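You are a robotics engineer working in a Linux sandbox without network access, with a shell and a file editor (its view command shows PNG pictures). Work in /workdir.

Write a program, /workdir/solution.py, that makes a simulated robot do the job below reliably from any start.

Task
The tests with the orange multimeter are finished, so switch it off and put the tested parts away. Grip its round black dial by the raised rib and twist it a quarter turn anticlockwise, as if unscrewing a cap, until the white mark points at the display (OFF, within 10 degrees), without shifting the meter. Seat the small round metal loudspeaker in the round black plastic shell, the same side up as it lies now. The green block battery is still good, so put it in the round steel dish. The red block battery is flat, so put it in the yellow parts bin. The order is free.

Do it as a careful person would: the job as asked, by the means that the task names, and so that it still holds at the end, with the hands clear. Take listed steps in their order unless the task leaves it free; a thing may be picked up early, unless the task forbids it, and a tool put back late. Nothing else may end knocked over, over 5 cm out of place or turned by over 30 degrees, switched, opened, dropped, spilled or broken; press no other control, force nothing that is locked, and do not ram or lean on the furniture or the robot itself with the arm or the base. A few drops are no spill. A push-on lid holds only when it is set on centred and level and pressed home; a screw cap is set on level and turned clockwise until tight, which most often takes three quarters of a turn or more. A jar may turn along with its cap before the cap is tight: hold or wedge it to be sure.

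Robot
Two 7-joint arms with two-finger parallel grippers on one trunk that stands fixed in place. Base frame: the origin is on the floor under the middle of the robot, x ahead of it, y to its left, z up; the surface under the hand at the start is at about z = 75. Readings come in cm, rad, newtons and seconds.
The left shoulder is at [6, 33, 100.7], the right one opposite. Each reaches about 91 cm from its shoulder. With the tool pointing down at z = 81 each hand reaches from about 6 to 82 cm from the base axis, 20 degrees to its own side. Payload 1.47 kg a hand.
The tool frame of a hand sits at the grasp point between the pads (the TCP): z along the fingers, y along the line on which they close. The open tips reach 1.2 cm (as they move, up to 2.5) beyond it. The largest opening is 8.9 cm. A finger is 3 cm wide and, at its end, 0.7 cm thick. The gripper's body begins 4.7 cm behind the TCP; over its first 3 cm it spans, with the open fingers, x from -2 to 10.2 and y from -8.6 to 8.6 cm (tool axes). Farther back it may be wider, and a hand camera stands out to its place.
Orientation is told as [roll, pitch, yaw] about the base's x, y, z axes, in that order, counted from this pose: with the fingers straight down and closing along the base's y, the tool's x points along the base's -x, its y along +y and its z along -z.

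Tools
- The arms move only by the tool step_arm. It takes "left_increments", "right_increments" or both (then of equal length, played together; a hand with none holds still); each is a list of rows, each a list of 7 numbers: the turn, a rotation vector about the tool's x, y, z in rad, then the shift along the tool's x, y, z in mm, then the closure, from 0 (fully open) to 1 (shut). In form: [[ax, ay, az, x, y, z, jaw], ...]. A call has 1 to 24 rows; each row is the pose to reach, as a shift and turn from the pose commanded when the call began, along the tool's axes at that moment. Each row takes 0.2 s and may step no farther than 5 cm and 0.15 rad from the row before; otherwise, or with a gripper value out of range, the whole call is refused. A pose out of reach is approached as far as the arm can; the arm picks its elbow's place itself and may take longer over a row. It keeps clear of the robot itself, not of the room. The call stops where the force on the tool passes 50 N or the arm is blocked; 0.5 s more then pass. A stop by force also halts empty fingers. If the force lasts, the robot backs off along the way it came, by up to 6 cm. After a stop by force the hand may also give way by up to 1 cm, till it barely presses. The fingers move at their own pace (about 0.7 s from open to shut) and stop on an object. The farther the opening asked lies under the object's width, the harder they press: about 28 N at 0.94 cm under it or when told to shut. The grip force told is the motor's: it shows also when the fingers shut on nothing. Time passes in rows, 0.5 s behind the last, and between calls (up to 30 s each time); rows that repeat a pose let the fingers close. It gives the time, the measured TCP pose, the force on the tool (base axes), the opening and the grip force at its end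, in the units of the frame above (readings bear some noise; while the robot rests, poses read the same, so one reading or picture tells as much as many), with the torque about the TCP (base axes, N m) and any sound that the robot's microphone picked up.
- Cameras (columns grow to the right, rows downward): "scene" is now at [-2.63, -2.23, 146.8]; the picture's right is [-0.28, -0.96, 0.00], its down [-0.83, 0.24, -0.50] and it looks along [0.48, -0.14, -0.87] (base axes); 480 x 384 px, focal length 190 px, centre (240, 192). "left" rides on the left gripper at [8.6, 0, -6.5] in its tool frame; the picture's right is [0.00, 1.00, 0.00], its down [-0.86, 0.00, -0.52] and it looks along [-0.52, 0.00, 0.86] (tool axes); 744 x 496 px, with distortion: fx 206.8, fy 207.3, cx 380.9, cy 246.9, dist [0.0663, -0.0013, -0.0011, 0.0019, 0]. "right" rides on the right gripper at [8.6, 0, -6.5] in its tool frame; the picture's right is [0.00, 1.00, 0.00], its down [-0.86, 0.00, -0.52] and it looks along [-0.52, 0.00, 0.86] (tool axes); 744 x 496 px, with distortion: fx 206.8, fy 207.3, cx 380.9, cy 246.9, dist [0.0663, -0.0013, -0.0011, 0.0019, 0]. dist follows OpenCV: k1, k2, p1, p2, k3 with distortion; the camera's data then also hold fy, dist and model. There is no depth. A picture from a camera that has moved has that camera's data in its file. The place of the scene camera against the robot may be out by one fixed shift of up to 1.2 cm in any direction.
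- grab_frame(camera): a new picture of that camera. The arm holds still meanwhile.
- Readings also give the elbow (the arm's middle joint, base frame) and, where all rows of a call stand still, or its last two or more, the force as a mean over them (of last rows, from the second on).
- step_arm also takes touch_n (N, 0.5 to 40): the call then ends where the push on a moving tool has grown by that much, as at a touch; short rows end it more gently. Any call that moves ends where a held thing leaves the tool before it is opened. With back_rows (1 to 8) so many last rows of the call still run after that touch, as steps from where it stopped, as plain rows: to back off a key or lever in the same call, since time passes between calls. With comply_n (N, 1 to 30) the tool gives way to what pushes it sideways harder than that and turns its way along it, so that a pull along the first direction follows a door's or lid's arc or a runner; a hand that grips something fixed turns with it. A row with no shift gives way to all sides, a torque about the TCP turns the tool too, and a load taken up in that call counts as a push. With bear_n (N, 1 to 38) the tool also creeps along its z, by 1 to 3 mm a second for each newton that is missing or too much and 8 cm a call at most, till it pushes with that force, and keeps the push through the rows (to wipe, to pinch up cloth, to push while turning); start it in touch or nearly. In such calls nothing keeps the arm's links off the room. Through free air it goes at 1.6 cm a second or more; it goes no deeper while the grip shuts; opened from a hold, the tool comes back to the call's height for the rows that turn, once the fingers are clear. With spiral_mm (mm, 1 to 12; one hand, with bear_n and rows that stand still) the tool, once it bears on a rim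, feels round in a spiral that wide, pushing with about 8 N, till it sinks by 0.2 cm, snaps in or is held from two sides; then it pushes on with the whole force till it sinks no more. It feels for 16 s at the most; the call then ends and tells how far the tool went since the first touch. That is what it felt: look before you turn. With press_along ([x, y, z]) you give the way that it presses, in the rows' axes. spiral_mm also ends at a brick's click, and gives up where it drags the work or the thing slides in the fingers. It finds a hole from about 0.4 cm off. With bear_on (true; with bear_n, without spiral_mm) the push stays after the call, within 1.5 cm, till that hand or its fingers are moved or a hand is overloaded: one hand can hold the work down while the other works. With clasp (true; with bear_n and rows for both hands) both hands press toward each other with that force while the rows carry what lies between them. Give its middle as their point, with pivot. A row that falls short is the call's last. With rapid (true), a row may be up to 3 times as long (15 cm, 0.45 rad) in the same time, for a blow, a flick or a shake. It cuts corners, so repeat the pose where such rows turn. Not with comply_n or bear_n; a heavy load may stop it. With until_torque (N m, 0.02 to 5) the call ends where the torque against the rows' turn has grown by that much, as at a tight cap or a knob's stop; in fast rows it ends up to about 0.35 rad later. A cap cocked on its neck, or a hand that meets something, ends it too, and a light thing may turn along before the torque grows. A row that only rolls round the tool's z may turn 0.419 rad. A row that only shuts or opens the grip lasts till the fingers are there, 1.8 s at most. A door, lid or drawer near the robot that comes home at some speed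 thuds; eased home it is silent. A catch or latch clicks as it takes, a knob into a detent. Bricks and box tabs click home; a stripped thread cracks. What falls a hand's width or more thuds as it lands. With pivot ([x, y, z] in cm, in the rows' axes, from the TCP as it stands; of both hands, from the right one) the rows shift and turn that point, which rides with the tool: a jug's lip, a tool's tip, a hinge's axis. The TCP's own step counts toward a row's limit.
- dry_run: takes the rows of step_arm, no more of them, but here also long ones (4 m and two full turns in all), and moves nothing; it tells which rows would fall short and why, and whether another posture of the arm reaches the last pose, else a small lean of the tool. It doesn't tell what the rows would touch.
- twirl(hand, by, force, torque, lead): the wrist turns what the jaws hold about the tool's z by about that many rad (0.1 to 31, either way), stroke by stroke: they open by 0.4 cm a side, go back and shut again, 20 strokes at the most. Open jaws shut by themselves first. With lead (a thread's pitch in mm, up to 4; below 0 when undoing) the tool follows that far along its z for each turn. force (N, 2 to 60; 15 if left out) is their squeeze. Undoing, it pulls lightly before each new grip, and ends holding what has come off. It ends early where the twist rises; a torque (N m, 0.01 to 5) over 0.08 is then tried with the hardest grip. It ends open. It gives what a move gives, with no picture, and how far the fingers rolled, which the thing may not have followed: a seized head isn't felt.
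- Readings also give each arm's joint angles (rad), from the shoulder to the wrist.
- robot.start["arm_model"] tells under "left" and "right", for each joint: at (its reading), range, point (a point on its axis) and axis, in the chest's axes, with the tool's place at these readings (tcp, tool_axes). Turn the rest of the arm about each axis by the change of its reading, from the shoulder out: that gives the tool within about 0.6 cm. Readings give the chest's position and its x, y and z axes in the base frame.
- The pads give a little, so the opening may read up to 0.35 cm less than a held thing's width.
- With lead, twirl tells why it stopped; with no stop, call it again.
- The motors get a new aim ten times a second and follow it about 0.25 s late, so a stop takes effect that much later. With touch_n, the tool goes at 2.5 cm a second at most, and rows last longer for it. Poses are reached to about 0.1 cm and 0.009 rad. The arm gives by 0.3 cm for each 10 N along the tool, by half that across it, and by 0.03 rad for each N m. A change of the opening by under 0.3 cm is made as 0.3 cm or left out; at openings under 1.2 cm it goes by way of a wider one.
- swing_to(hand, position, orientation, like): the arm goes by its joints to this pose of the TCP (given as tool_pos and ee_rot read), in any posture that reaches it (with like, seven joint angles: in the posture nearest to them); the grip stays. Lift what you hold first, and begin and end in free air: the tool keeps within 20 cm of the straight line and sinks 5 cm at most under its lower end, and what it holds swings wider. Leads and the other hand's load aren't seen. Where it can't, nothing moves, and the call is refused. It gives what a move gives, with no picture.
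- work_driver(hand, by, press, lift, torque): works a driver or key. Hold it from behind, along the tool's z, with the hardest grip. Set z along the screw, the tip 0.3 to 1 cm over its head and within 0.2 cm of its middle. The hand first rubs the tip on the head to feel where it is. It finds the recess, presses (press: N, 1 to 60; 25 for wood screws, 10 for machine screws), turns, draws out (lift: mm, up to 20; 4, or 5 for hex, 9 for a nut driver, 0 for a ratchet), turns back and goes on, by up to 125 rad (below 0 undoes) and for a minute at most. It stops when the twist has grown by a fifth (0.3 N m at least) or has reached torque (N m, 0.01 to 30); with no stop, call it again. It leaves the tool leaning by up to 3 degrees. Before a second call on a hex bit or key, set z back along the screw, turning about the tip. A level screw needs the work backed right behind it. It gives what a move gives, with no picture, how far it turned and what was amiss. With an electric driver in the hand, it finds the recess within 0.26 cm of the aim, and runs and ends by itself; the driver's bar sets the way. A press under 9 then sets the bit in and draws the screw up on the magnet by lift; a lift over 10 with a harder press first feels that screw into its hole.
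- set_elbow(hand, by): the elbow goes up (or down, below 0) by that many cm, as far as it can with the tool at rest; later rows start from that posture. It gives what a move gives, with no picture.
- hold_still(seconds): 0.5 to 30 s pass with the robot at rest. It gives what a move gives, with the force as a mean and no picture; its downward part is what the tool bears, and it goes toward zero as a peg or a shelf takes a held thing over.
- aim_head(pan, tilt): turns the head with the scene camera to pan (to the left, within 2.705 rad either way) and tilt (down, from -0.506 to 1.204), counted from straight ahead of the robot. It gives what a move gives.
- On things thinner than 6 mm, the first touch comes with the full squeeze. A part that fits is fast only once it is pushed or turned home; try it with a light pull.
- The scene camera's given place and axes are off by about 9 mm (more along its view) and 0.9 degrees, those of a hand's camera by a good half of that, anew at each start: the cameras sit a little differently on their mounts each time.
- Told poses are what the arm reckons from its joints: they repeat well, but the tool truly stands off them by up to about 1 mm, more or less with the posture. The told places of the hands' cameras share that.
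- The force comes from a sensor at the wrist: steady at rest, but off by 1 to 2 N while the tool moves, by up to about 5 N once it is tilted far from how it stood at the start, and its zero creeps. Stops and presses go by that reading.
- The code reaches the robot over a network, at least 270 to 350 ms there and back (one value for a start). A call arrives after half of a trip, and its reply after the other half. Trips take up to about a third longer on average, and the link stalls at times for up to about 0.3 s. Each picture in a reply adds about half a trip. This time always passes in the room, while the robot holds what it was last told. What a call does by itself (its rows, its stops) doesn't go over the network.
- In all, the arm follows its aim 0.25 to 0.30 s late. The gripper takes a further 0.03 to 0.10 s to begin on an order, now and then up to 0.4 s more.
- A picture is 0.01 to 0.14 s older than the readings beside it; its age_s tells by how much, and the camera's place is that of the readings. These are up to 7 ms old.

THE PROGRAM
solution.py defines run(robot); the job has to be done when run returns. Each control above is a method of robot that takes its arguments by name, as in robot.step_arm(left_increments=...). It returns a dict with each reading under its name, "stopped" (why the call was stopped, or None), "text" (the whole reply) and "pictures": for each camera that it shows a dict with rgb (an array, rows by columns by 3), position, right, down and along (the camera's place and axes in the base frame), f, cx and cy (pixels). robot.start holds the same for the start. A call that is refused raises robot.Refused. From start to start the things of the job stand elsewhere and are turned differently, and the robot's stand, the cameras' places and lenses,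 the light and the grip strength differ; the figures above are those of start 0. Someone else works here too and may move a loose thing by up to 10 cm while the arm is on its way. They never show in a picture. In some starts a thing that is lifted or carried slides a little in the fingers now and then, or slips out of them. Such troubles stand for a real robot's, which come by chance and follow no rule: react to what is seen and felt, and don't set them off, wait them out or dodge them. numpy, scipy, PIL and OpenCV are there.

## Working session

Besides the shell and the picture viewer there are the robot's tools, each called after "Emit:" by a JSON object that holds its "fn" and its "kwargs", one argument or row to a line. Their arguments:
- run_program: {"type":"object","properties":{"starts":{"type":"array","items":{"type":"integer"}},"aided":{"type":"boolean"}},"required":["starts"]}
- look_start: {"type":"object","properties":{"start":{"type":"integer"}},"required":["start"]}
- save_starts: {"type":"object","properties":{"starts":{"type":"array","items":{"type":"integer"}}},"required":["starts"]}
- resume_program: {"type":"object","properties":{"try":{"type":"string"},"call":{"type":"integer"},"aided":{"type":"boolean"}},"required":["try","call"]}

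Start 0 reads:
t: 0.0
left_tool_pos: [46.15, 3.76, 101.23]
left_ee_rot: [0.0, 0.0, 0.0]
left_force: [0.0, 0.0, 0.0]
left_torque: [0.0, 0.0, 0.0]
left_opening: 8.89
left_grasp_force: 0.1
left_joint angles: [0.433, 0.066, 0.202, 1.834, -0.014, 1.243, -2.501]
left_elbow: [12.0, 29.12, 129.6]
right_tool_pos: [43.7, -46.87, 98.92]
right_ee_rot: [0.0, 0.0, 0.0]
right_force: [0.0, 0.0, 0.0]
right_torque: [0.0, 0.0, 0.0]
right_opening: 8.89
right_grasp_force: 0.1
right_joint angles: [-1.269, -0.367, 0.817, 2.22, 0.284, 1.192, 2.548]
right_elbow: [7.51, -25.08, 129.31]
chest position: [-0.0, 0.01, 100.7]
chest axes: [[1.0, -0.0002, 0.0], [0.0002, 1.0, 0.0], [0.0, 0.0, 1.0]]
head pan, tilt: [-0.286, 1.049]
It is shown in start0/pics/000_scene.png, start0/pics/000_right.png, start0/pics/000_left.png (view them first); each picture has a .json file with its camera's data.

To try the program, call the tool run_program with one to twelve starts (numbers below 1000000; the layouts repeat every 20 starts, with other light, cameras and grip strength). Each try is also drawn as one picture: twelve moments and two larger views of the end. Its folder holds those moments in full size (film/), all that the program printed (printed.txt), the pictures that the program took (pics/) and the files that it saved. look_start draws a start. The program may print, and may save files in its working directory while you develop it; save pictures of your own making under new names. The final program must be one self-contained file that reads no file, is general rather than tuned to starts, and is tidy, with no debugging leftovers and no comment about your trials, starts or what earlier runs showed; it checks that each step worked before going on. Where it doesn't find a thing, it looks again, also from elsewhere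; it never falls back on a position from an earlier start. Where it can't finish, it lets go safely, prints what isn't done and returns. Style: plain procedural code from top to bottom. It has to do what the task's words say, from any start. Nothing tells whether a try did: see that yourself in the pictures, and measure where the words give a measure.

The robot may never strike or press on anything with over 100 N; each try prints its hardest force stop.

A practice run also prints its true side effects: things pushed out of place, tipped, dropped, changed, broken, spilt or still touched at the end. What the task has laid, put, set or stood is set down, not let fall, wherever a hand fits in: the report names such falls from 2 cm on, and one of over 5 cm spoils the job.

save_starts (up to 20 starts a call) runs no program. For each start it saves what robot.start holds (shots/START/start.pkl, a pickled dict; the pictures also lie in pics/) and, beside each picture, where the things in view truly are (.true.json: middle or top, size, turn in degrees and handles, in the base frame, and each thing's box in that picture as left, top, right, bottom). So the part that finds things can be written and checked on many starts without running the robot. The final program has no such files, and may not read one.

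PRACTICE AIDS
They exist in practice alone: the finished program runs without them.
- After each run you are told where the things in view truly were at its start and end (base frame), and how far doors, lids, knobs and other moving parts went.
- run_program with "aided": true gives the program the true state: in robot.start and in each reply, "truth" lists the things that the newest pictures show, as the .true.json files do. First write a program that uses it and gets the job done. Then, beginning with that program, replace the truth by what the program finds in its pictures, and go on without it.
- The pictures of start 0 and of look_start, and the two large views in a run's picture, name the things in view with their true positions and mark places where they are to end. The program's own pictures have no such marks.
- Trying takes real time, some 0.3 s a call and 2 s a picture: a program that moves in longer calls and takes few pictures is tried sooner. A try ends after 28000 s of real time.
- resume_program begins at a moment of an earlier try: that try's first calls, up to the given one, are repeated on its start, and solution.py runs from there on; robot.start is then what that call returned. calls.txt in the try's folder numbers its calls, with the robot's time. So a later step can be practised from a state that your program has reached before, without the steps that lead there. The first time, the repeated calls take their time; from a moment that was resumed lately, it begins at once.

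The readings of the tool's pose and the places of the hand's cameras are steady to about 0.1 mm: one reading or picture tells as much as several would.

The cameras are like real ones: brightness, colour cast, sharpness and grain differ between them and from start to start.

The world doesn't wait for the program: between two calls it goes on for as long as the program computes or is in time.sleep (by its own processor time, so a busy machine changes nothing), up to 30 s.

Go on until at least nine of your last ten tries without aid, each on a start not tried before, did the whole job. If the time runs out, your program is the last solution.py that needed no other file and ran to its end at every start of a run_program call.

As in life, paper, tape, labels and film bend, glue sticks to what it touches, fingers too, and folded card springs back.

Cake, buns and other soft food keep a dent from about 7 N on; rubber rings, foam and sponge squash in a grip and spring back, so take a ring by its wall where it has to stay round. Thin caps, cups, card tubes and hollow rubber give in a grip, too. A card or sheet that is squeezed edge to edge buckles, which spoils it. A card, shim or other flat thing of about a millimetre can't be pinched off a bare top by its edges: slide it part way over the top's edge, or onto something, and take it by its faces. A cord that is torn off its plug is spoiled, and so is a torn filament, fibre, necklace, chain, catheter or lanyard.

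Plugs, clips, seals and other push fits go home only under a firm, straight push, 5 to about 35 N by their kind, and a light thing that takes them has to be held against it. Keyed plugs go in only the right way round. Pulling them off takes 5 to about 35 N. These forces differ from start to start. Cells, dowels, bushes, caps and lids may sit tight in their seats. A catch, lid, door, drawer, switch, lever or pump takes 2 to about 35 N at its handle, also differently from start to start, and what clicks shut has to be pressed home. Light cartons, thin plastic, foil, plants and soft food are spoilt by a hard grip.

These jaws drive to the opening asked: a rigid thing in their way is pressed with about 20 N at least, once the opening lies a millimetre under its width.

```bash
cd /workdir; ls -laR . | head -50; cat start0/pics/*.json; nproc; free -g; python3 -c "import sys, numpy, scipy, cv2, PIL; print(sys.version, numpy.__version__, scipy.__version__, cv2.__version__, PIL.__version__)"
```

```text
.:
total 16
drwxr-xr-x  4 agent agent 4096 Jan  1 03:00 .
drwxr-xr-x 22 root  root  4096 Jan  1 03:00 ..
drwxr-xr-x  2 agent agent 4096 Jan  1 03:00 pics
drwxr-xr-x  3 agent agent 4096 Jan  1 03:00 start0

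./pics:
total 8
drwxr-xr-x 2 agent agent 4096 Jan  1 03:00 .
drwxr-xr-x 4 agent agent 4096 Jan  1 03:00 ..

./start0:
total 12
drwxr-xr-x 3 agent agent 4096 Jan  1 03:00 .
drwxr-xr-x 4 agent agent 4096 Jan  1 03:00 ..
drwxr-xr-x 2 agent agent 4096 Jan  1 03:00 pics

./start0/pics:
total 1364
drwxr-xr-x 2 agent agent   4096 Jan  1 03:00 .
drwxr-xr-x 3 agent agent   4096 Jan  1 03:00 ..
-rw-r--r-- 1 agent agent    269 Jan  1  1970 000_left.json
-rw-r--r-- 1 agent agent 553355 Jan  1  1970 000_left.png
-rw-r--r-- 1 agent agent    273 Jan  1  1970 000_right.json
-rw-r--r-- 1 agent agent 512917 Jan  1  1970 000_right.png
-rw-r--r-- 1 agent agent    196 Jan  1  1970 000_scene.json
-rw-r--r-- 1 agent agent 299331 Jan  1  1970 000_scene.png
{"position": [37.46, 3.74, 107.77], "right": [0.0008, 1.0, 0.001], "down": [0.8555, -0.0013, 0.5178], "along": [0.5178, 0.0004, -0.8555], "f": 206.8, "cx": 380.9, "cy": 246.9, "fy": 207.3, "dist": [0.0663, -0.0013, -0.0011, 0.0019, 0], "model": "radial", "age_s": 0.05}{"position": [35.19, -46.91, 105.34], "right": [0.0005, 1.0, 0.0009], "down": [0.8555, -0.0009, 0.5179], "along": [0.5179, 0.0005, -0.8554], "f": 206.8, "cx": 380.9, "cy": 246.9, "fy": 207.3, "dist": [0.0663, -0.0013, -0.0011, 0.0019, 0], "model": "radial", "age_s": 0.044}{"position": [-2.63, -2.23, 146.8], "right": [-0.2823, -0.9593, 0.0], "down": [-0.8314, 0.2447, -0.4989], "along": [0.4786, -0.1409, -0.8667], "f": 190.3, "cx": 240.0, "cy": 192.0, "age_s": 0.048}2
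               total        used        free      shared  buff/cache   available
Mem:               3           0           3           0           0           3
Swap:              0           0           0
3.13.15 (main, Aug  5 2026, 12:25:43) [GCC 15.3.0] 2.3.5 1.16.1 4.12.0 12.3.0
```

View /workdir/start0/pics/000_scene.png

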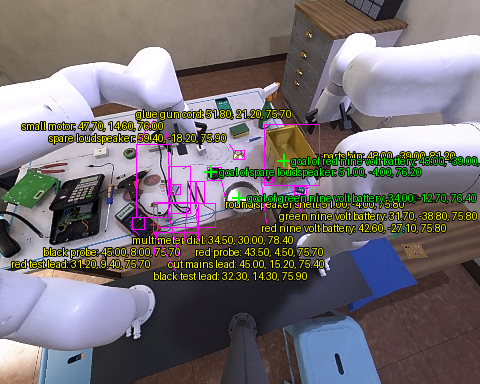

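View /workdir/start0/pics/000_right.png

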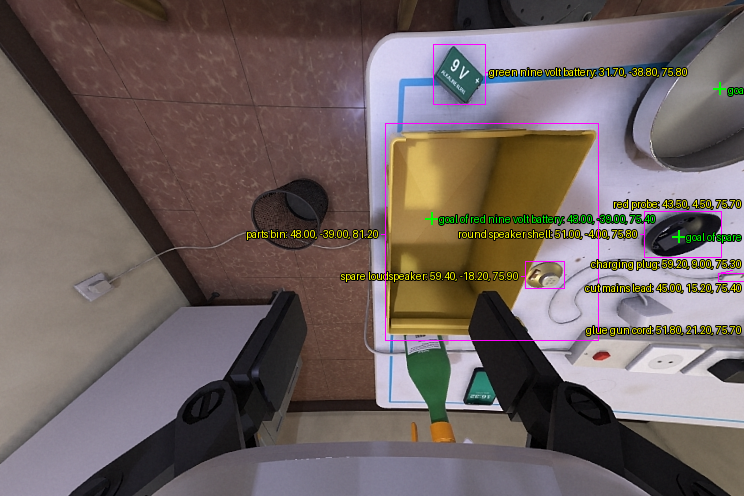

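View /workdir/start0/pics/000_left.png

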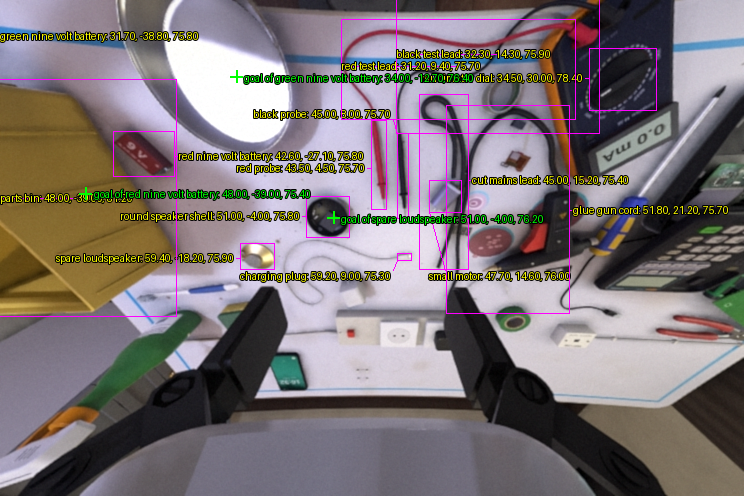

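Emit:
{"fn": "save_starts", "kwargs": {
  "starts": [0,1,2,3,4,5,6,7,8,9,10,11,12,13,14,15,16,17,18,19]
}}

```text
shots/0: start.pkl, pics/000_scene.true.json, pics/000_right.true.json, pics/000_left.true.json
shots/1: start.pkl, pics/000_scene.true.json, pics/000_right.true.json, pics/000_left.true.json
shots/2: start.pkl, pics/000_scene.true.json, pics/000_right.true.json, pics/000_left.true.json
shots/3: start.pkl, pics/000_scene.true.json, pics/000_right.true.json, pics/000_left.true.json
shots/4: start.pkl, pics/000_scene.true.json, pics/000_right.true.json, pics/000_left.true.json
shots/5: start.pkl, pics/000_scene.true.json, pics/000_right.true.json, pics/000_left.true.json
shots/6: start.pkl, pics/000_scene.true.json, pics/000_right.true.json, pics/000_left.true.json
shots/7: start.pkl, pics/000_scene.true.json, pics/000_right.true.json, pics/000_left.true.json
shots/8: start.pkl, pics/000_scene.true.json, pics/000_right.true.json, pics/000_left.true.json
shots/9: start.pkl, pics/000_scene.true.json, pics/000_right.true.json, pics/000_left.true.json
shots/10: start.pkl, pics/000_scene.true.json, pics/000_right.true.json, pics/000_left.true.json
shots/11: start.pkl, pics/000_scene.true.json, pics/000_right.true.json, pics/000_left.true.json
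shots/12: start.pkl, pics/000_scene.true.json, pics/000_right.true.json, pics/000_left.true.json
shots/13: start.pkl, pics/000_scene.true.json, pics/000_right.true.json, pics/000_left.true.json
shots/14: start.pkl, pics/000_scene.true.json, pics/000_right.true.json, pics/000_left.true.json
shots/15: start.pkl, pics/000_scene.true.json, pics/000_right.true.json, pics/000_left.true.json
shots/16: start.pkl, pics/000_scene.true.json, pics/000_right.true.json, pics/000_left.true.json
shots/17: start.pkl, pics/000_scene.true.json, pics/000_right.true.json, pics/000_left.true.json
shots/18: start.pkl, pics/000_scene.true.json, pics/000_right.true.json, pics/000_left.true.json
shots/19: start.pkl, pics/000_scene.true.json, pics/000_right.true.json, pics/000_left.true.json
```

```bash
cd /workdir; ls shots/0/pics; cat shots/0/pics/000_scene.true.json; echo; python3 -c "
import pickle
d=pickle.load(open('shots/0/start.pkl','rb'))
for k,v in d.items():
    if k!='pictures': print(k, repr(v))
for k,v in d['pictures'].items(): print(k, {a:(b if a!='rgb' else b.shape) for a,b in v.items()})
"
```

```text
000_left.json
000_left.png
000_left.true.json
000_right.json
000_right.png
000_right.true.json
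000_scene.json
000_scene.png
000_scene.true.json
{"time_s": 0.0, "things": [{"name": "multimeter dial", "centre": [34.5, 30.0, 78.4], "handles": [[34.5, 30.0, 78.7]], "moves": "turns", "axis": [0.0, 0.0, -1.0], "pivot": [34.5, 30.0, 78.1], "now": 90.0, "shut_open": [0.0, 90.0], "box": [132, 217, 144, 229]}, {"name": "spare loudspeaker", "centre": [59.4, -18.2, 75.9], "size": [5.7, 5.7, 1.9], "yaw": -13.0, "tilt": 0, "foot_top_z": [75.0, 76.9], "box": [233, 150, 244, 159]}, {"name": "round speaker shell", "centre": [51.0, -4.0, 75.8], "size": [6.9, 6.6, 1.6], "yaw": -90.0, "tilt": 0, "foot_top_z": [75.0, 76.6], "box": [207, 167, 221, 180]}, {"name": "green nine volt battery", "centre": [31.7, -38.8, 75.8], "size": [4.8, 2.6, 1.7], "yaw": 57.0, "tilt": 0, "foot_top_z": [75.0, 76.7], "box": [294, 186, 306, 194]}, {"name": "screw dish", "top": [34.0, -12.7, 76.4], "size": [9.4, 9.4], "yaw": 10.0}, {"name": "red nine volt battery", "centre": [42.6, -27.1, 75.8], "size": [4.8, 2.6, 1.7], "yaw": 30.0, "tilt": 0, "foot_top_z": [75.0, 76.7], "box": [261, 172, 272, 182]}, {"name": "scrap box", "top": [48.0, -39.0, 75.4], "size": [13.6, 22.1], "yaw": -90.0}, {"name": "parts bin", "centre": [48.0, -39.0, 81.2], "size": [15.0, 23.5, 12.5], "yaw": -90.0, "tilt": 0, "foot_top_z": [75.0, 87.5], "handles": [[36.5, -39.0, 81.5]], "box": [264, 124, 319, 185]}, {"name": "red probe", "centre": [43.5, 4.5, 75.7], "size": [12.4, 1.4, 1.4], "yaw": 8.0, "tilt": 2, "foot_top_z": [74.7, 76.6], "box": [195, 181, 204, 203]}, {"name": "black probe", "centre": [45.0, 8.0, 75.7], "size": [12.4, 1.4, 1.4], "yaw": 8.0, "tilt": 2, "foot_top_z": [74.7, 76.6], "box": [187, 181, 196, 202]}, {"name": "small motor", "centre": [47.7, 14.6, 76.0], "size": [2.9, 5.2, 2.1], "yaw": -122.0, "tilt": 0, "foot_top_z":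 [75.0, 77.1], "box": [170, 184, 180, 194]}, {"name": "cut mains lead", "centre": [45.0, 15.2, 75.4], "corners": [[61.6, 16.0, 75.4], [61.6, 16.0, 75.4], [35.6, 12.9, 75.4], [35.8, 10.0, 75.4]], "top_z": 75.4, "box": [168, 166, 190, 213]}, {"name": "charging plug", "centre": [59.2, 9.0, 75.3], "size": [1.2, 0.6, 2.0], "yaw": 10.0, "tilt": 90, "foot_top_z": [75.0, 75.7]}, {"name": "red test lead", "centre": [31.2, 9.4, 75.7], "corners": [[37.3, 3.6, 75.4], [30.7, 22.4, 79.4], [30.7, 22.4, 79.4], [31.6, 0.1, 75.2]], "top_z": 79.4, "box": [157, 203, 215, 227]}, {"name": "black test lead", "centre": [32.3, 14.3, 75.9], "corners": [[38.8, 7.1, 75.4], [29.6, 23.9, 79.4], [28.6, 21.5, 77.6], [34.8, 6.9, 75.2]], "top_z": 79.4, "box": [153, 202, 198, 232]}, {"name": "glue gun cord", "centre": [51.8, 21.2, 75.7], "corners": [[75.0, 19.0, 79.2], [75.0, 19.0, 79.2], [39.2, 26.9, 75.5], [38.0, 19.2, 75.4]], "top_z": 79.2, "box": [136, 144, 171, 217]}]}
stopped None
text 't: 0.0\nleft_tool_pos: [46.15, 3.76, 101.23]\nleft_ee_rot: [0.0, 0.0, 0.0]\nleft_force: [0.0, 0.0, 0.0]\nleft_torque: [0.0, 0.0, 0.0]\nleft_opening: 8.89\nleft_grasp_force: 0.1\nleft_joint angles: [0.433, 0.066, 0.202, 1.834, -0.014, 1.243, -2.501]\nleft_elbow: [12.0, 29.12, 129.6]\nright_tool_pos: [43.7, -46.87, 98.92]\nright_ee_rot: [0.0, 0.0, 0.0]\nright_force: [0.0, 0.0, 0.0]\nright_torque: [0.0, 0.0, 0.0]\nright_opening: 8.89\nright_grasp_force: 0.1\nright_joint angles: [-1.269, -0.367, 0.817, 2.22, 0.284, 1.192, 2.548]\nright_elbow: [7.51, -25.08, 129.31]\nchest position: [-0.0, 0.01, 100.7]\nchest axes: [[1.0, -0.0002, 0.0], [0.0002, 1.0, 0.0], [0.0, 0.0, 1.0]]\nhead pan, tilt: [-0.286, 1.049]'
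t 0.0
left_tool_pos [46.15, 3.76, 101.23]
left_ee_rot [0.0, 0.0, 0.0]
left_force [0.0, 0.0, 0.0]
left_torque [0.0, 0.0, 0.0]
left_opening 8.89
left_grasp_force 0.1
left_joint angles [0.433, 0.066, 0.202, 1.834, -0.014, 1.243, -2.501]
left_elbow [12.0, 29.12, 129.6]
right_tool_pos [43.7, -46.87, 98.92]
right_ee_rot [0.0, 0.0, 0.0]
right_force [0.0, 0.0, 0.0]
right_torque [0.0, 0.0, 0.0]
right_opening 8.89
right_grasp_force 0.1
right_joint angles [-1.269, -0.367, 0.817, 2.22, 0.284, 1.192, 2.548]
right_elbow [7.51, -25.08, 129.31]
chest position [-0.0, 0.01, 100.7]
chest axes [[1.0, -0.0002, 0.0], [0.0002, 1.0, 0.0], [0.0, 0.0, 1.0]]
head pan, tilt [-0.286, 1.049]
arm_model {'left': {'at': [0.43337, 0.06615, 0.20263, 1.83382, -0.01414, 1.2432, -2.50141], 'range': [[-3.05433, 3.05433], [-2.02458, 2.05949], [-3.05433, 3.05433], [-0.05236, 3.15905], [-3.05433, 3.05433], [-1.65806, 3.10669], [-3.05433, 3.05433]], 'point': [[6.0, 33.0, 0.0], [6.0, 33.0, 0.0], [7.76, 32.19, 29.24], [11.97, 29.07, 28.9], [40.04, 8.3, 25.21], [40.04, 8.3, 25.21], [46.14, 3.76, 15.51]], 'axis': [[0.0, 0.0, -1.0], [0.4199, 0.9076, 0.0], [-0.0599, 0.0277, -0.9978], [0.5936, 0.8046, -0.0133], [-0.7593, 0.5655, 0.3218], [0.5973, 0.802, 0.0001], [0.0, -0.0001, 1.0]], 'slides': [False, False, False, False, False, False, False], 'tcp': [46.14, 3.77, 0.53], 'tool_axes': [[-1.0, 0.0, 0.0], [0.0, 1.0, 0.0001], [0.0, 0.0001, -1.0]]}, 'right': {'at': [-1.26885, -0.366, 0.81734, 2.22093, 0.28501, 1.19154, 2.54731], 'range': [[-3.05433, 3.05433], [-2.02458, 2.05949], [-3.05433, 3.05433], [-0.05236, 3.15905], [-3.05433, 3.05433], [-1.65806, 3.10669], [-3.05433, 3.05433]], 'point': [[6.0, -33.0, 0.0], [6.0, -33.0, 0.0], [2.88, -22.99, 27.36], [7.53, -25.05, 28.64], [37.41, -42.59, 22.88], [37.41, -42.59, 22.88], [43.7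, -46.84, 13.18]], 'axis': [[0.0, 0.0, 1.0], [0.9548, 0.2973, 0.0], [-0.1064, 0.3417, 0.9338], [0.4508, 0.8536, -0.261], [0.7699, -0.5198, -0.3702], [0.5596, 0.8287, 0.0002], [0.0001, 0.0002, -1.0]], 'slides': [False, False, False, False, False, False, False], 'tcp': [43.71, -46.84, -1.8], 'tool_axes': [[-1.0, -0.0003, -0.0001], [-0.0003, 1.0, 0.0002], [0.0001, 0.0002, -1.0]]}}
scene {'position': array([ -2.63,  -2.23, 146.8 ]), 'right': array([-0.2823, -0.9593,  0.    ]), 'down': array([-0.8314,  0.2447, -0.4989]), 'along': array([ 0.4786, -0.1409, -0.8667]), 'f': 190.3, 'cx': 240.0, 'cy': 192.0, 'age_s': 0.048, 'rgb': (384, 480, 3)}
right {'position': array([ 35.19, -46.91, 105.34]), 'right': array([5.e-04, 1.e+00, 9.e-04]), 'down': array([ 0.8555, -0.0009,  0.5179]), 'along': array([ 5.179e-01,  5.000e-04, -8.554e-01]), 'f': 206.8, 'cx': 380.9, 'cy': 246.9, 'fy': 207.3, 'dist': array([ 0.0663, -0.0013, -0.0011,  0.0019,  0.    ]), 'model': 'radial', 'age_s': 0.044, 'rgb': (496, 744, 3)}
left {'position': array([ 37.46,   3.74, 107.77]), 'right': array([8.e-04, 1.e+00, 1.e-03]), 'down': array([ 0.8555, -0.0013,  0.5178]), 'along': array([ 5.178e-01,  4.000e-04, -8.555e-01]), 'f': 206.8, 'cx': 380.9, 'cy': 246.9, 'fy': 207.3, 'dist': array([ 0.0663, -0.0013, -0.0011,  0.0019,  0.    ]), 'model': 'radial', 'age_s': 0.05, 'rgb': (496, 744, 3)}
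```

View /workdir/shots/0/pics/000_scene.png

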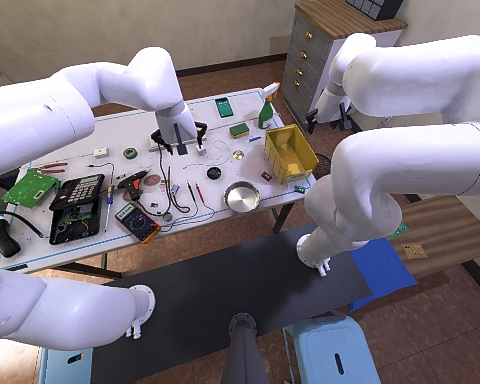

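```bash
cd /workdir; mkdir -p dev; cat > dev/tab.py <<'E'
import json,pickle,glob
for s in range(20):
    th={}
    for c in ['scene','left','right']:
        for t in json.load(open(f'shots/{s}/pics/000_{c}.true.json'))['things']: th[t['name']]=t
    d=pickle.load(open(f'shots/{s}/start.pkl','rb'))
    print('==',s,'L',d['left_tool_pos'],'R',d['right_tool_pos'],d['head pan, tilt'],d['chest position'], d['pictures']['scene']['position'])
    for n in ['multimeter dial','spare loudspeaker','round speaker shell','green nine volt battery','red nine volt battery','screw dish','parts bin']:
        t=th.get(n)
        if t is None: print('   ',n,None); continue
        print('   ',n,t.get('centre',t.get('top')),t.get('size'),t.get('yaw'),t.get('tilt'),t.get('now',''),t.get('foot_top_z',''))
    print('    others',[n for n in th if n not in ['multimeter dial','spare loudspeaker','round speaker shell','green nine volt battery','red nine volt battery','screw dish','parts bin']] if s<2 else len(th))
E
python3 dev/tab.py
python3 - <<'E'
from PIL import Image
for k in range(2):
    W=Image.new('RGB',(480*4,300*3))
    for i in range(10):
        W.paste(Image.open(f'/workdir/shots/{k*10+i}/pics/000_scene.png').crop((0,0,480,300)),((i%4)*480,(i//4)*300))
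    W.save(f'/workdir/dev/scene{k}.png')
E
```

```text
== 0 L [46.15, 3.76, 101.23] R [43.7, -46.87, 98.92] [-0.286, 1.049] [-0.0, 0.01, 100.7] [ -2.63  -2.23 146.8 ]
    multimeter dial [34.5, 30.0, 78.4] None None None 90.0 
    spare loudspeaker [59.4, -18.2, 75.9] [5.7, 5.7, 1.9] -13.0 0  [75.0, 76.9]
    round speaker shell [51.0, -4.0, 75.8] [6.9, 6.6, 1.6] -90.0 0  [75.0, 76.6]
    green nine volt battery [31.7, -38.8, 75.8] [4.8, 2.6, 1.7] 57.0 0  [75.0, 76.7]
    red nine volt battery [42.6, -27.1, 75.8] [4.8, 2.6, 1.7] 30.0 0  [75.0, 76.7]
    screw dish [34.0, -12.7, 76.4] [9.4, 9.4] 10.0 None  
    parts bin [48.0, -39.0, 81.2] [15.0, 23.5, 12.5] -90.0 0  [75.0, 87.5]
    others ['scrap box', 'red probe', 'black probe', 'small motor', 'cut mains lead', 'charging plug', 'red test lead', 'black test lead', 'glue gun cord']
== 1 L [46.05, -4.62, 100.69] R [40.63, -45.42, 108.26] [-0.204, 1.011] [-0.02, -0.01, 100.7] [ -2.15  -1.66 147.1 ]
    multimeter dial [34.5, 25.0, 78.4] None None None 90.0 
    spare loudspeaker [58.8, -29.0, 75.9] [5.7, 5.7, 1.9] -27.0 0  [75.0, 76.9]
    round speaker shell [51.0, -9.0, 75.8] [6.9, 6.6, 1.6] -90.0 0  [75.0, 76.6]
    green nine volt battery [34.4, -25.5, 75.8] [4.8, 2.6, 1.7] 103.0 0  [75.0, 76.7]
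    red nine volt battery [29.4, -29.5, 75.8] [4.8, 2.6, 1.7] -98.0 0  [75.0, 76.7]
    screw dish [38.4, -13.2, 76.4] [9.4, 9.4] -93.0 None  
    parts bin [42.1, -45.2, 81.2] [15.0, 23.5, 12.5] -79.0 0  [75.0, 87.5]
    others ['scrap box', 'red probe', 'black probe', 'steel parts dish', 'small motor', 'cut mains lead', 'charging plug', 'red test lead', 'phone charger']
== 2 L [45.89, -5.62, 97.79] R [38.92, -44.12, 108.72] [-0.396, 1.164] [-0.0, -0.0, 100.71] [ -3.9   -2.63 145.94]
    multimeter dial [29.5, 20.0, 78.4] None None None 90.0 
    spare loudspeaker [55.0, -32.2, 75.9] [5.7, 5.7, 1.9] -102.0 0  [75.0, 76.9]
    round speaker shell [46.0, -14.0, 75.8] [6.9, 6.6, 1.6] -90.0 0  [75.0, 76.6]
    green nine volt battery [36.5, -37.3, 75.8] [4.8, 2.6, 1.7] -144.0 0  [75.0, 76.7]
    red nine volt battery [46.8, -25.8, 75.8] [4.8, 2.6, 1.7] -93.0 0  [75.0, 76.7]
    screw dish [33.4, -23.7, 76.4] [9.4, 9.4] -95.0 None  
    parts bin None
    others 16
== 3 L [46.23, -2.39, 99.62] R [42.02, -48.43, 102.57] [-0.239, 1.084] [0.02, 0.01, 100.7] [ -2.84  -1.8  146.53]
    multimeter dial [34.5, 25.0, 78.4] None None None 90.0 
    spare loudspeaker [53.9, -39.4, 75.9] [5.7, 5.7, 1.9] -48.0 0  [75.0, 76.9]
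    round speaker shell [50.7, -10.8, 75.8] [6.9, 6.6, 1.6] -170.0 0  [75.0, 76.6]
    green nine volt battery [58.7, -29.0, 75.8] [4.8, 2.6, 1.7] 169.0 0  [75.0, 76.7]
    red nine volt battery [31.0, -27.9, 75.8] [4.8, 2.6, 1.7] -174.0 0  [75.0, 76.7]
    screw dish [36.1, -15.6, 76.4] [9.4, 9.4] -167.0 None  
    parts bin [34.5, -43.1, 81.2] [15.0, 23.5, 12.5] 178.0 0  [75.0, 87.5]
    others 16
== 4 L [38.46, 7.33, 108.65] R [45.54, -36.79, 107.43] [-0.178, 0.927] [0.02, 0.01, 100.69] [ -1.45  -1.58 147.82]
    multimeter dial [34.5, 30.0, 78.4] None None None 90.0 
    spare loudspeaker [51.6, -17.9, 75.9] [5.7, 5.7, 1.9] -165.0 0  [75.0, 76.9]
    round speaker shell [51.0, -4.0, 75.8] [6.9, 6.6, 1.6] -90.0 0  [75.0, 76.6]
    green nine volt battery [55.3, -26.2, 75.8] [4.8, 2.6, 1.7] 179.0 0  [75.0, 76.7]
    red nine volt battery [48.1, -24.3, 75.8] [4.8, 2.6, 1.7] -11.0 0  [75.0, 76.7]
    screw dish [38.0, -12.0, 76.4] [9.4, 9.4] -90.0 None  
    parts bin [48.0, -39.0, 81.2] [15.0, 23.5, 12.5] -90.0 0  [75.0, 87.5]
    others 16
== 5 L [46.24, -1.6, 106.91] R [43.82, -46.65, 100.77] [-0.3, 0.892] [0.01, -0.02, 100.71] [ -1.46  -2.7  148.14]
    multimeter dial [39.5, 25.0, 78.4] None None None 90.0 
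    spare loudspeaker [55.5, -23.2, 75.9] [5.7, 5.7, 1.9] 105.0 0  [75.0, 76.9]
    round speaker shell [53.4, -12.7, 75.8] [6.9, 6.6, 1.6] -159.0 0  [75.0, 76.6]
    green nine volt battery [69.6, -23.3, 75.8] [4.8, 2.6, 1.7] -144.0 0  [75.0, 76.7]
    red nine volt battery [36.5, -29.1, 75.8] [4.8, 2.6, 1.7] 157.0 0  [75.0, 76.7]
    screw dish [39.5, -17.2, 76.4] [9.4, 9.4] -89.0 None  
    parts bin [53.0, -44.0, 81.2] [15.0, 23.5, 12.5] -90.0 0  [75.0, 87.5]
    others 16
== 6 L [38.9, 3.75, 107.04] R [46.09, -38.83, 107.64] [-0.241, 0.831] [0.01, -0.0, 100.7] [ -0.89  -2.29 148.71]
    multimeter dial [34.5, 25.0, 78.4] None None None 90.0 
    spare loudspeaker [58.9, -30.8, 75.9] [5.7, 5.7, 1.9] -83.0 0  [75.0, 76.9]
    round speaker shell [52.4, -14.3, 75.8] [6.9, 6.6, 1.6] -89.0 0  [75.0, 76.6]
    green nine volt battery [42.4, -35.3, 75.8] [4.8, 2.6, 1.7] 44.0 0  [75.0, 76.7]
    red nine volt battery [49.4, -7.1, 75.8] [4.8, 2.6, 1.7] -35.0 0  [75.0, 76.7]
    screw dish [35.6, -17.7, 76.4] [9.4, 9.4] 176.0 None  
    parts bin [44.8, -48.3, 81.2] [15.0, 23.5, 12.5] 92.0 0  [75.0, 87.5]
    others 16
== 7 L [46.18, 2.78, 99.24] R [43.47, -40.99, 101.05] [-0.316, 1.147] [0.0, 0.01, 100.7] [ -3.54  -2.18 146.06]
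    multimeter dial [34.5, 25.0, 78.4] None None None 90.0 
    spare loudspeaker [59.2, -30.3, 75.9] [5.7, 5.7, 1.9] 14.0 0  [75.0, 76.9]
    round speaker shell [51.0, -9.0, 75.8] [6.9, 6.6, 1.6] -90.0 0  [75.0, 76.6]
    green nine volt battery [38.0, -27.5, 75.8] [4.8, 2.6, 1.7] 1.0 0  [75.0, 76.7]
    red nine volt battery [50.3, -17.8, 75.8] [4.8, 2.6, 1.7] -157.0 0  [75.0, 76.7]
    screw dish [38.0, -17.0, 76.4] [9.4, 9.4] -90.0 None  
    parts bin [38.3, -44.2, 81.2] [15.0, 23.5, 12.5] 101.0 0  [75.0, 87.5]
    others 16
== 8 L [39.07, -2.67, 105.29] R [45.88, -45.67, 105.46] [-0.255, 1.114] [0.02, -0.0, 100.71] [ -3.12  -1.85 146.31]
    multimeter dial [34.5, 25.0, 78.4] None None None 90.0 
    spare loudspeaker [56.7, -32.2, 75.9] [5.7, 5.7, 1.9] 89.0 0  [75.0, 76.9]
    round speaker shell [47.5, -13.5, 75.8] [6.9, 6.6, 1.6] -174.0 0  [75.0, 76.6]
    green nine volt battery [62.6, -38.4, 75.8] [4.8, 2.6, 1.7] 92.0 0  [75.0, 76.7]
    red nine volt battery [51.3, -20.9, 75.8] [4.8, 2.6, 1.7] -149.0 0  [75.0, 76.7]
    screw dish [34.4, -14.8, 76.4] [9.4, 9.4] 83.0 None  
    parts bin [48.0, -44.0, 81.2] [15.0, 23.5, 12.5] -90.0 0  [75.0, 87.5]
    others 16
== 9 L [46.25, -1.94, 104.04] R [39.62, -46.65, 108.77] [-0.136, 0.916] [0.01, -0.01, 100.69] [ -1.31  -1.22 147.92]
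    multimeter dial [29.5, 25.0, 78.4] None None None 90.0 
    spare loudspeaker [52.1, -27.4, 75.9] [5.7, 5.7, 1.9] 143.0 0  [75.0, 76.9]
    round speaker shell [46.4, -10.0, 75.8] [6.9, 6.6, 1.6] 15.0 0  [75.0, 76.6]
    green nine volt battery [25.0, -33.2, 75.8] [4.8, 2.6, 1.7] 13.0 0  [75.0, 76.7]
    red nine volt battery [44.2, -23.3, 75.8] [4.8, 2.6, 1.7] -133.0 0  [75.0, 76.7]
    screw dish [32.4, -21.0, 76.4] [9.4, 9.4] 4.0 None  
    parts bin [43.0, -44.0, 81.2] [15.0, 23.5, 12.5] -90.0 0  [75.0, 87.5]
    others 16
== 10 L [46.21, -3.39, 99.76] R [41.65, -50.4, 104.2] [-0.211, 1.016] [-0.01, 0.01, 100.7] [ -2.22  -1.71 147.06]
    multimeter dial [39.5, 25.0, 78.4] None None None 90.0 
    spare loudspeaker [56.7, -23.7, 75.9] [5.7, 5.7, 1.9] -37.0 0  [75.0, 76.9]
    round speaker shell [56.8, -10.4, 75.8] [6.9, 6.6, 1.6] 170.0 0  [75.0, 76.6]
    green nine volt battery [50.5, -33.8, 75.8] [4.8, 2.6, 1.7] 133.0 0  [75.0, 76.7]
    red nine volt battery [38.8, -29.7, 75.8] [4.8, 2.6, 1.7] 128.0 0  [75.0, 76.7]
    screw dish [40.6, -15.5, 76.4] [9.4, 9.4] 61.0 None  
    parts bin [53.6, -46.5, 81.2] [15.0, 23.5, 12.5] 94.0 0  [75.0, 87.5]
    others 16
== 11 L [51.71, 0.08, 101.49] R [42.46, -33.04, 108.83] [-0.211, 0.939] [0.0, 0.0, 100.72] [ -1.6   -1.84 147.71]
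    multimeter dial [34.5, 30.0, 78.4] None None None 90.0 
    spare loudspeaker [42.3, -24.5, 75.9] [5.7, 5.7, 1.9] 170.0 0  [75.0, 76.9]
    round speaker shell [51.0, -4.0, 75.8] [6.9, 6.6, 1.6] -90.0 0  [75.0, 76.6]
    green nine volt battery [29.9, -34.3, 75.8] [4.8, 2.6, 1.7] 21.0 0  [75.0, 76.7]
    red nine volt battery [50.3, -13.1, 75.8] [4.8, 2.6, 1.7] 70.0 0  [75.0, 76.7]
    screw dish [38.0, -12.0, 76.4] [9.4, 9.4] -90.0 None  
    parts bin [48.0, -39.0, 81.2] [15.0, 23.5, 12.5] -90.0 0  [75.0, 87.5]
    others 16
== 12 L [46.24, -2.19, 103.24] R [40.97, -42.31, 103.93] [-0.072, 1.114] [-0.01, -0.01, 100.72] [ -2.91  -0.52 146.3 ]
    multimeter dial [34.5, 30.0, 78.4] None None None 90.0 
    spare loudspeaker [56.4, -24.7, 75.9] [5.7, 5.7, 1.9] -106.0 0  [75.0, 76.9]
    round speaker shell [51.0, -4.0, 75.8] [6.9, 6.6, 1.6] -90.0 0  [75.0, 76.6]
    green nine volt battery [30.9, -35.4, 75.8] [4.8, 2.6, 1.7] 126.0 0  [75.0, 76.7]
    red nine volt battery [43.3, -27.3, 75.8] [4.8, 2.6, 1.7] 45.0 0  [75.0, 76.7]
    screw dish [38.0, -12.0, 76.4] [9.4, 9.4] -90.0 None  
    parts bin [48.0, -39.0, 81.2] [15.0, 23.5, 12.5] -90.0 0  [75.0, 87.5]
    others 16
== 13 L [46.3, 0.1, 104.63] R [40.77, -49.47, 103.42] [0.016, 0.998] [-0.01, -0.0, 100.7] [-1.880e+00  1.400e-01  1.472e+02]
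    multimeter dial [29.5, 25.0, 78.4] None None None 90.0 
    spare loudspeaker [52.8, -27.0, 75.9] [5.7, 5.7, 1.9] -79.0 0  [75.0, 76.9]
    round speaker shell [46.0, -9.0, 75.8] [6.9, 6.6, 1.6] -90.0 0  [75.0, 76.6]
    green nine volt battery [26.0, -38.9, 75.8] [4.8, 2.6, 1.7] 128.0 0  [75.0, 76.7]
    red nine volt battery [46.9, -18.9, 75.8] [4.8, 2.6, 1.7] -87.0 0  [75.0, 76.7]
    screw dish [31.0, -18.6, 76.4] [9.4, 9.4] -43.0 None  
    parts bin [46.6, -42.4, 81.2] [15.0, 23.5, 12.5] 90.0 0  [75.0, 87.5]
    others 16
== 14 L [46.31, -1.5, 104.59] R [43.89, -47.04, 99.31] [-0.188, 0.803] [-0.01, 0.01, 100.7] [ -0.6   -1.83 148.98]
    multimeter dial [39.5, 25.0, 78.4] None None None 90.0 
    spare loudspeaker [64.8, -32.1, 75.9] [5.7, 5.7, 1.9] 90.0 0  [75.0, 76.9]
    round speaker shell [56.0, -9.0, 75.8] [6.9, 6.6, 1.6] -90.0 0  [75.0, 76.6]
    green nine volt battery [50.2, -30.6, 75.8] [4.8, 2.6, 1.7] -111.0 0  [75.0, 76.7]
    red nine volt battery [65.1, -23.1, 75.8] [4.8, 2.6, 1.7] 118.0 0  [75.0, 76.7]
    screw dish [43.0, -17.0, 76.4] [9.4, 9.4] -90.0 None  
    parts bin [49.4, -44.8, 81.2] [15.0, 23.5, 12.5] 85.0 0  [75.0, 87.5]
    others 16
== 15 L [46.02, 4.54, 99.12] R [49.54, -43.83, 99.19] [-0.086, 0.962] [-0.01, 0.0, 100.69] [ -1.61  -0.73 147.52]
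    multimeter dial [39.5, 25.0, 78.4] None None None 90.0 
    spare loudspeaker [62.1, -29.2, 75.9] [5.7, 5.7, 1.9] -178.0 0  [75.0, 76.9]
    round speaker shell [56.0, -9.0, 75.8] [6.9, 6.6, 1.6] -90.0 0  [75.0, 76.6]
    green nine volt battery [35.6, -30.3, 75.8] [4.8, 2.6, 1.7] 24.0 0  [75.0, 76.7]
    red nine volt battery [45.5, -32.0, 75.8] [4.8, 2.6, 1.7] 147.0 0  [75.0, 76.7]
    screw dish [40.8, -15.9, 76.4] [9.4, 9.4] 72.0 None  
    parts bin [51.9, -46.7, 81.2] [15.0, 23.5, 12.5] -105.0 0  [75.0, 87.5]
    others 16
== 16 L [46.27, 0.14, 98.44] R [46.71, -43.84, 102.73] [0.014, 0.946] [-0.0, -0.0, 100.69] [-1.4600e+00  1.2000e-01  1.4765e+02]
    multimeter dial [34.5, 30.0, 78.4] None None None 90.0 
    spare loudspeaker [63.5, -18.9, 75.9] [5.7, 5.7, 1.9] -94.0 0  [75.0, 76.9]
    round speaker shell [47.3, -5.1, 75.8] [6.9, 6.6, 1.6] -97.0 0  [75.0, 76.6]
    green nine volt battery [31.6, -29.1, 75.8] [4.8, 2.6, 1.7] 3.0 0  [75.0, 76.7]
    red nine volt battery [54.6, -20.5, 75.8] [4.8, 2.6, 1.7] 3.0 0  [75.0, 76.7]
    screw dish [38.9, -18.8, 76.4] [9.4, 9.4] 177.0 None  
    parts bin [48.0, -39.0, 81.2] [15.0, 23.5, 12.5] -90.0 0  [75.0, 87.5]
    others 16
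== 17 L [45.86, 6.01, 100.72] R [44.24, -36.29, 98.35] [-0.012, 0.876] [-0.0, 0.02, 100.69] [-9.3000e-01 -1.2000e-01  1.4828e+02]
    multimeter dial [34.5, 30.0, 78.4] None None None 90.0 
    spare loudspeaker [59.4, -25.0, 75.9] [5.7, 5.7, 1.9] -162.0 0  [75.0, 76.9]
    round speaker shell [49.9, -4.1, 75.8] [6.9, 6.6, 1.6] 75.0 0  [75.0, 76.6]
    green nine volt battery [31.9, -37.2, 75.8] [4.8, 2.6, 1.7] -155.0 0  [75.0, 76.7]
    red nine volt battery [49.0, -12.9, 75.8] [4.8, 2.6, 1.7] 161.0 0  [75.0, 76.7]
    screw dish [36.4, -8.4, 76.4] [9.4, 9.4] 175.0 None  
    parts bin [48.0, -39.0, 81.2] [15.0, 23.5, 12.5] -90.0 0  [75.0, 87.5]
    others 16
== 18 L [38.93, -4.11, 105.47] R [32.37, -44.47, 101.32] [-0.159, 1.04] [0.03, 0.02, 100.7] [ -2.33  -1.26 146.86]
    multimeter dial [34.5, 20.0, 78.4] None None None 90.0 
    spare loudspeaker [57.8, -43.8, 75.9] [5.7, 5.7, 1.9] 96.0 0  [75.0, 76.9]
    round speaker shell [51.0, -14.0, 75.8] [6.9, 6.6, 1.6] -90.0 0  [75.0, 76.6]
    green nine volt battery [51.8, -34.4, 75.8] [4.8, 2.6, 1.7] -6.0 0  [75.0, 76.7]
    red nine volt battery [52.3, -24.8, 75.8] [4.8, 2.6, 1.7] 116.0 0  [75.0, 76.7]
    screw dish [36.6, -26.7, 76.4] [9.4, 9.4] -3.0 None  
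    parts bin [40.9, -49.2, 81.2] [15.0, 23.5, 12.5] 90.0 0  [75.0, 87.5]
    others 16
== 19 L [38.8, -4.76, 108.77] R [32.04, -47.38, 103.87] [-0.279, 1.152] [0.01, -0.01, 100.69] [ -3.51  -1.92 146.03]
    multimeter dial [29.5, 25.0, 78.4] None None None 90.0 
    spare loudspeaker [51.6, -29.5, 75.9] [5.7, 5.7, 1.9] 87.0 0  [75.0, 76.9]
    round speaker shell [46.0, -9.0, 75.8] [6.9, 6.6, 1.6] -90.0 0  [75.0, 76.6]
    green nine volt battery [25.5, -30.0, 75.8] [4.8, 2.6, 1.7] 101.0 0  [75.0, 76.7]
    red nine volt battery [33.4, -32.3, 75.8] [4.8, 2.6, 1.7] 123.0 0  [75.0, 76.7]
    screw dish [30.7, -15.0, 76.4] [9.4, 9.4] 169.0 None  
    parts bin [42.3, -46.9, 81.2] [15.0, 23.5, 12.5] -76.0 0  [75.0, 87.5]
    others 16
```

View /workdir/dev/scene0.png

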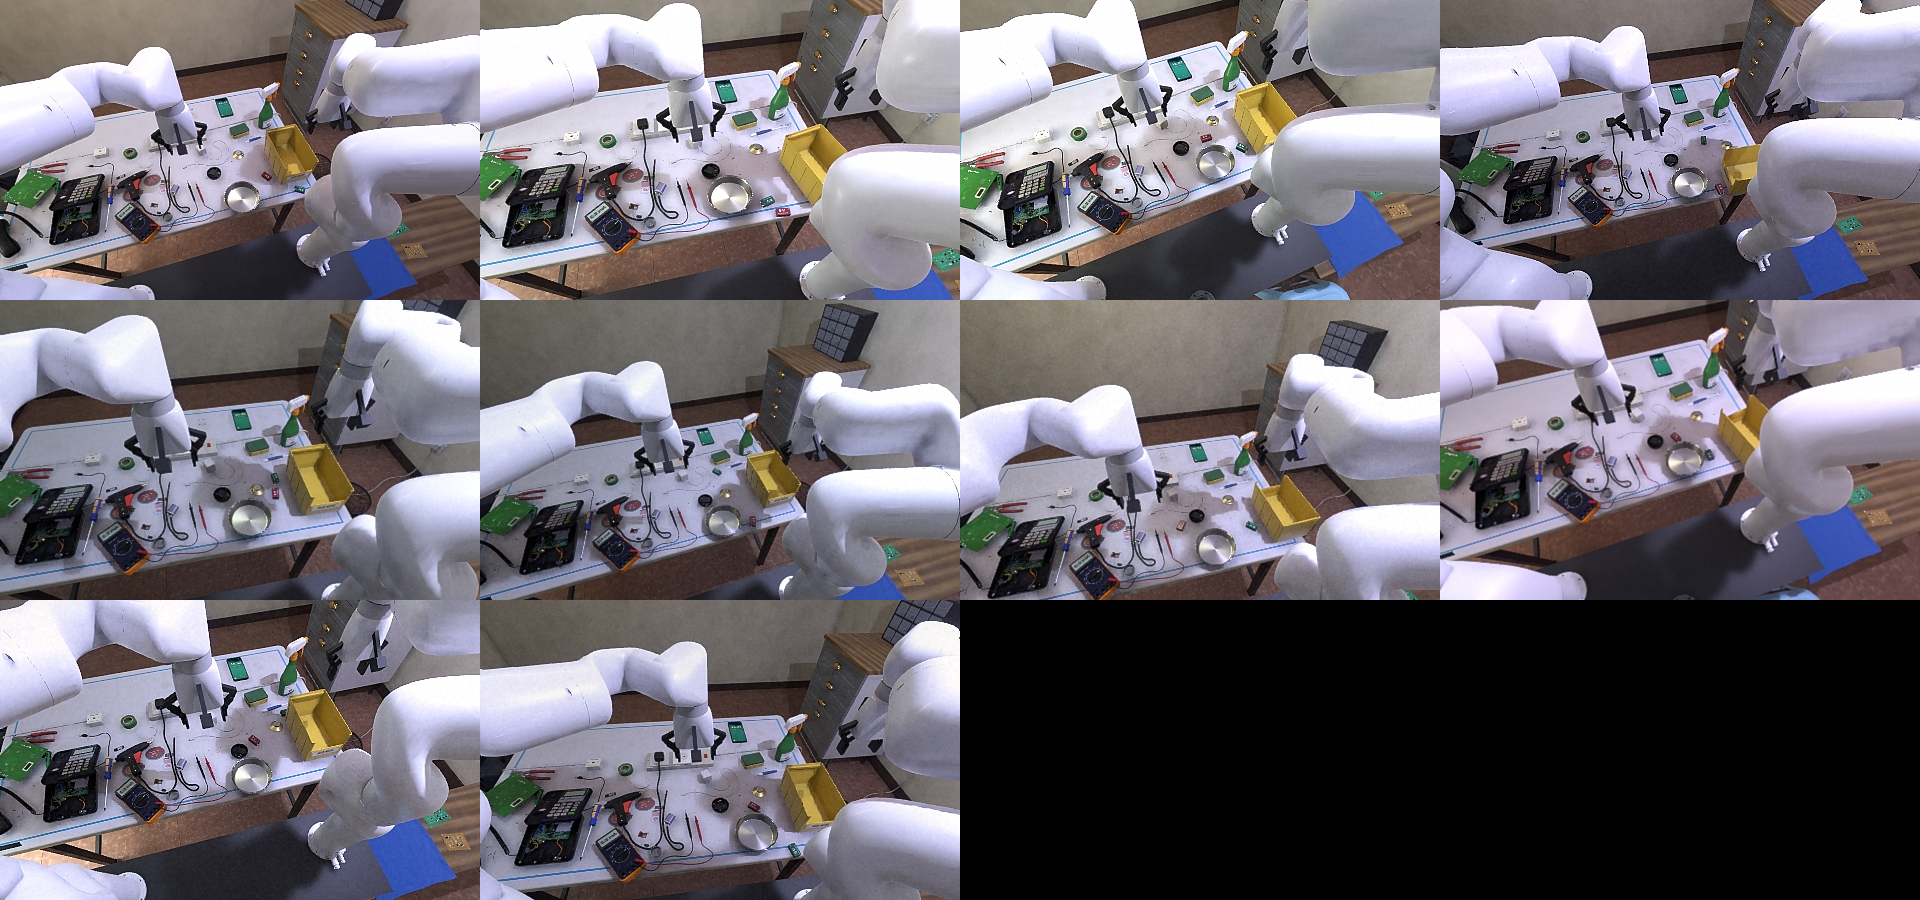

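```bash
cd /workdir; python3 - <<'E'
from PIL import Image
W=Image.new('RGB',(744*2,400*3))
for i,s in enumerate([1,2,5]):
    W.paste(Image.open(f'/workdir/shots/{s}/pics/000_right.png').crop((0,0,744,400)),(0,i*400))
    W.paste(Image.open(f'/workdir/shots/{s}/pics/000_left.png').crop((0,0,744,400)),(744,i*400))
W.save(f'/workdir/dev/hands0.png')
E
python3 - <<'E'
import json
seen={}
for s in range(20):
    for c in ['scene','left','right']:
        for t in json.load(open(f'/workdir/shots/{s}/pics/000_{c}.true.json'))['things']:
            if t['name'] not in seen: seen[t['name']]=(s,t)
for n,(s,t) in seen.items(): print(s,t)
E
```

```text
0 {'name': 'multimeter dial', 'centre': [34.5, 30.0, 78.4], 'handles': [[34.5, 30.0, 78.7]], 'moves': 'turns', 'axis': [0.0, 0.0, -1.0], 'pivot': [34.5, 30.0, 78.1], 'now': 90.0, 'shut_open': [0.0, 90.0], 'box': [132, 217, 144, 229]}
0 {'name': 'spare loudspeaker', 'centre': [59.4, -18.2, 75.9], 'size': [5.7, 5.7, 1.9], 'yaw': -13.0, 'tilt': 0, 'foot_top_z': [75.0, 76.9], 'box': [233, 150, 244, 159]}
0 {'name': 'round speaker shell', 'centre': [51.0, -4.0, 75.8], 'size': [6.9, 6.6, 1.6], 'yaw': -90.0, 'tilt': 0, 'foot_top_z': [75.0, 76.6], 'box': [207, 167, 221, 180]}
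0 {'name': 'green nine volt battery', 'centre': [31.7, -38.8, 75.8], 'size': [4.8, 2.6, 1.7], 'yaw': 57.0, 'tilt': 0, 'foot_top_z': [75.0, 76.7], 'box': [294, 186, 306, 194]}
0 {'name': 'screw dish', 'top': [34.0, -12.7, 76.4], 'size': [9.4, 9.4], 'yaw': 10.0}
0 {'name': 'red nine volt battery', 'centre': [42.6, -27.1, 75.8], 'size': [4.8, 2.6, 1.7], 'yaw': 30.0, 'tilt': 0, 'foot_top_z': [75.0, 76.7], 'box': [261, 172, 272, 182]}
0 {'name': 'scrap box', 'top': [48.0, -39.0, 75.4], 'size': [13.6, 22.1], 'yaw': -90.0}
0 {'name': 'parts bin', 'centre': [48.0, -39.0, 81.2], 'size': [15.0, 23.5, 12.5], 'yaw': -90.0, 'tilt': 0, 'foot_top_z': [75.0, 87.5], 'handles': [[36.5, -39.0, 81.5]], 'box': [264, 124, 319, 185]}
0 {'name': 'red probe', 'centre': [43.5, 4.5, 75.7], 'size': [12.4, 1.4, 1.4], 'yaw': 8.0, 'tilt': 2, 'foot_top_z': [74.7, 76.6], 'box': [195, 181, 204, 203]}
0 {'name': 'black probe', 'centre': [45.0, 8.0, 75.7], 'size': [12.4, 1.4, 1.4], 'yaw': 8.0, 'tilt': 2, 'foot_top_z': [74.7, 76.6], 'box': [187, 181, 196, 202]}
0 {'name': 'small motor', 'centre': [47.7, 14.6, 76.0], 'size': [2.9, 5.2, 2.1], 'yaw': -122.0, 'tilt': 0, 'foot_top_z': [75.0, 77.1], 'box': [170, 184, 180, 194]}
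0 {'name': 'cut mains lead', 'centre': [45.0, 15.2, 75.4], 'corners': [[61.6, 16.0, 75.4], [61.6, 16.0, 75.4], [35.6, 12.9, 75.4], [35.8, 10.0, 75.4]], 'top_z': 75.4, 'box': [168, 166, 190, 213]}
0 {'name': 'charging plug', 'centre': [59.2, 9.0, 75.3], 'size': [1.2, 0.6, 2.0], 'yaw': 10.0, 'tilt': 90, 'foot_top_z': [75.0, 75.7]}
0 {'name': 'red test lead', 'centre': [31.2, 9.4, 75.7], 'corners': [[37.3, 3.6, 75.4], [30.7, 22.4, 79.4], [30.7, 22.4, 79.4], [31.6, 0.1, 75.2]], 'top_z': 79.4, 'box': [157, 203, 215, 227]}
0 {'name': 'black test lead', 'centre': [32.3, 14.3, 75.9], 'corners': [[38.8, 7.1, 75.4], [29.6, 23.9, 79.4], [28.6, 21.5, 77.6], [34.8, 6.9, 75.2]], 'top_z': 79.4, 'box': [153, 202, 198, 232]}
0 {'name': 'glue gun cord', 'centre': [51.8, 21.2, 75.7], 'corners': [[75.0, 19.0, 79.2], [75.0, 19.0, 79.2], [39.2, 26.9, 75.5], [38.0, 19.2, 75.4]], 'top_z': 79.2, 'box': [136, 144, 171, 217]}
1 {'name': 'steel parts dish', 'centre': [38.4, -13.2, 77.1], 'size': [15.0, 14.6, 4.2], 'yaw': -93.0, 'tilt': 0, 'foot_top_z': [75.0, 79.2], 'box': [227, 175, 272, 215]}
1 {'name': 'phone charger', 'centre': [67.0, -5.4, 77.1], 'size': [4.0, 4.2, 5.9], 'yaw': -70.0, 'tilt': 90, 'foot_top_z': [75.0, 79.2], 'box': [208, 136, 222, 149]}
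2 {'name': 'charging cable', 'centre': [57.4, -17.0, 75.2], 'corners': [[66.9, -20.9, 75.2], [54.4, -2.0, 75.3], [51.1, -15.7, 75.2], [58.1, -24.3, 75.2]], 'top_z': 77.1, 'box': [189, 109, 235, 143]}
4 {'name': 'red lead plug', 'centre': [31.1, 23.5, 79.0], 'size': [1.8, 2.3, 1.7], 'yaw': -53.0, 'tilt': 0, 'foot_top_z': [78.2, 79.9]}
4 {'name': 'small spray bottle trigger', 'centre': [77.0, -41.9, 93.0], 'handles': [[77.3, -42.5, 92.5]], 'moves': 'turns', 'axis': [0.94, 0.34, 0.0], 'pivot': [76.9, -41.5, 95.3], 'now': -0.0, 'shut_open': [0.0, 20.0]}
5 {'name': 'roll of clear tape', 'centre': [40.0, 14.2, 75.9], 'size': [4.0, 4.0, 1.8], 'yaw': -90.0, 'tilt': 0, 'foot_top_z': [75.0, 76.8], 'box': [162, 237, 173, 248]}
```

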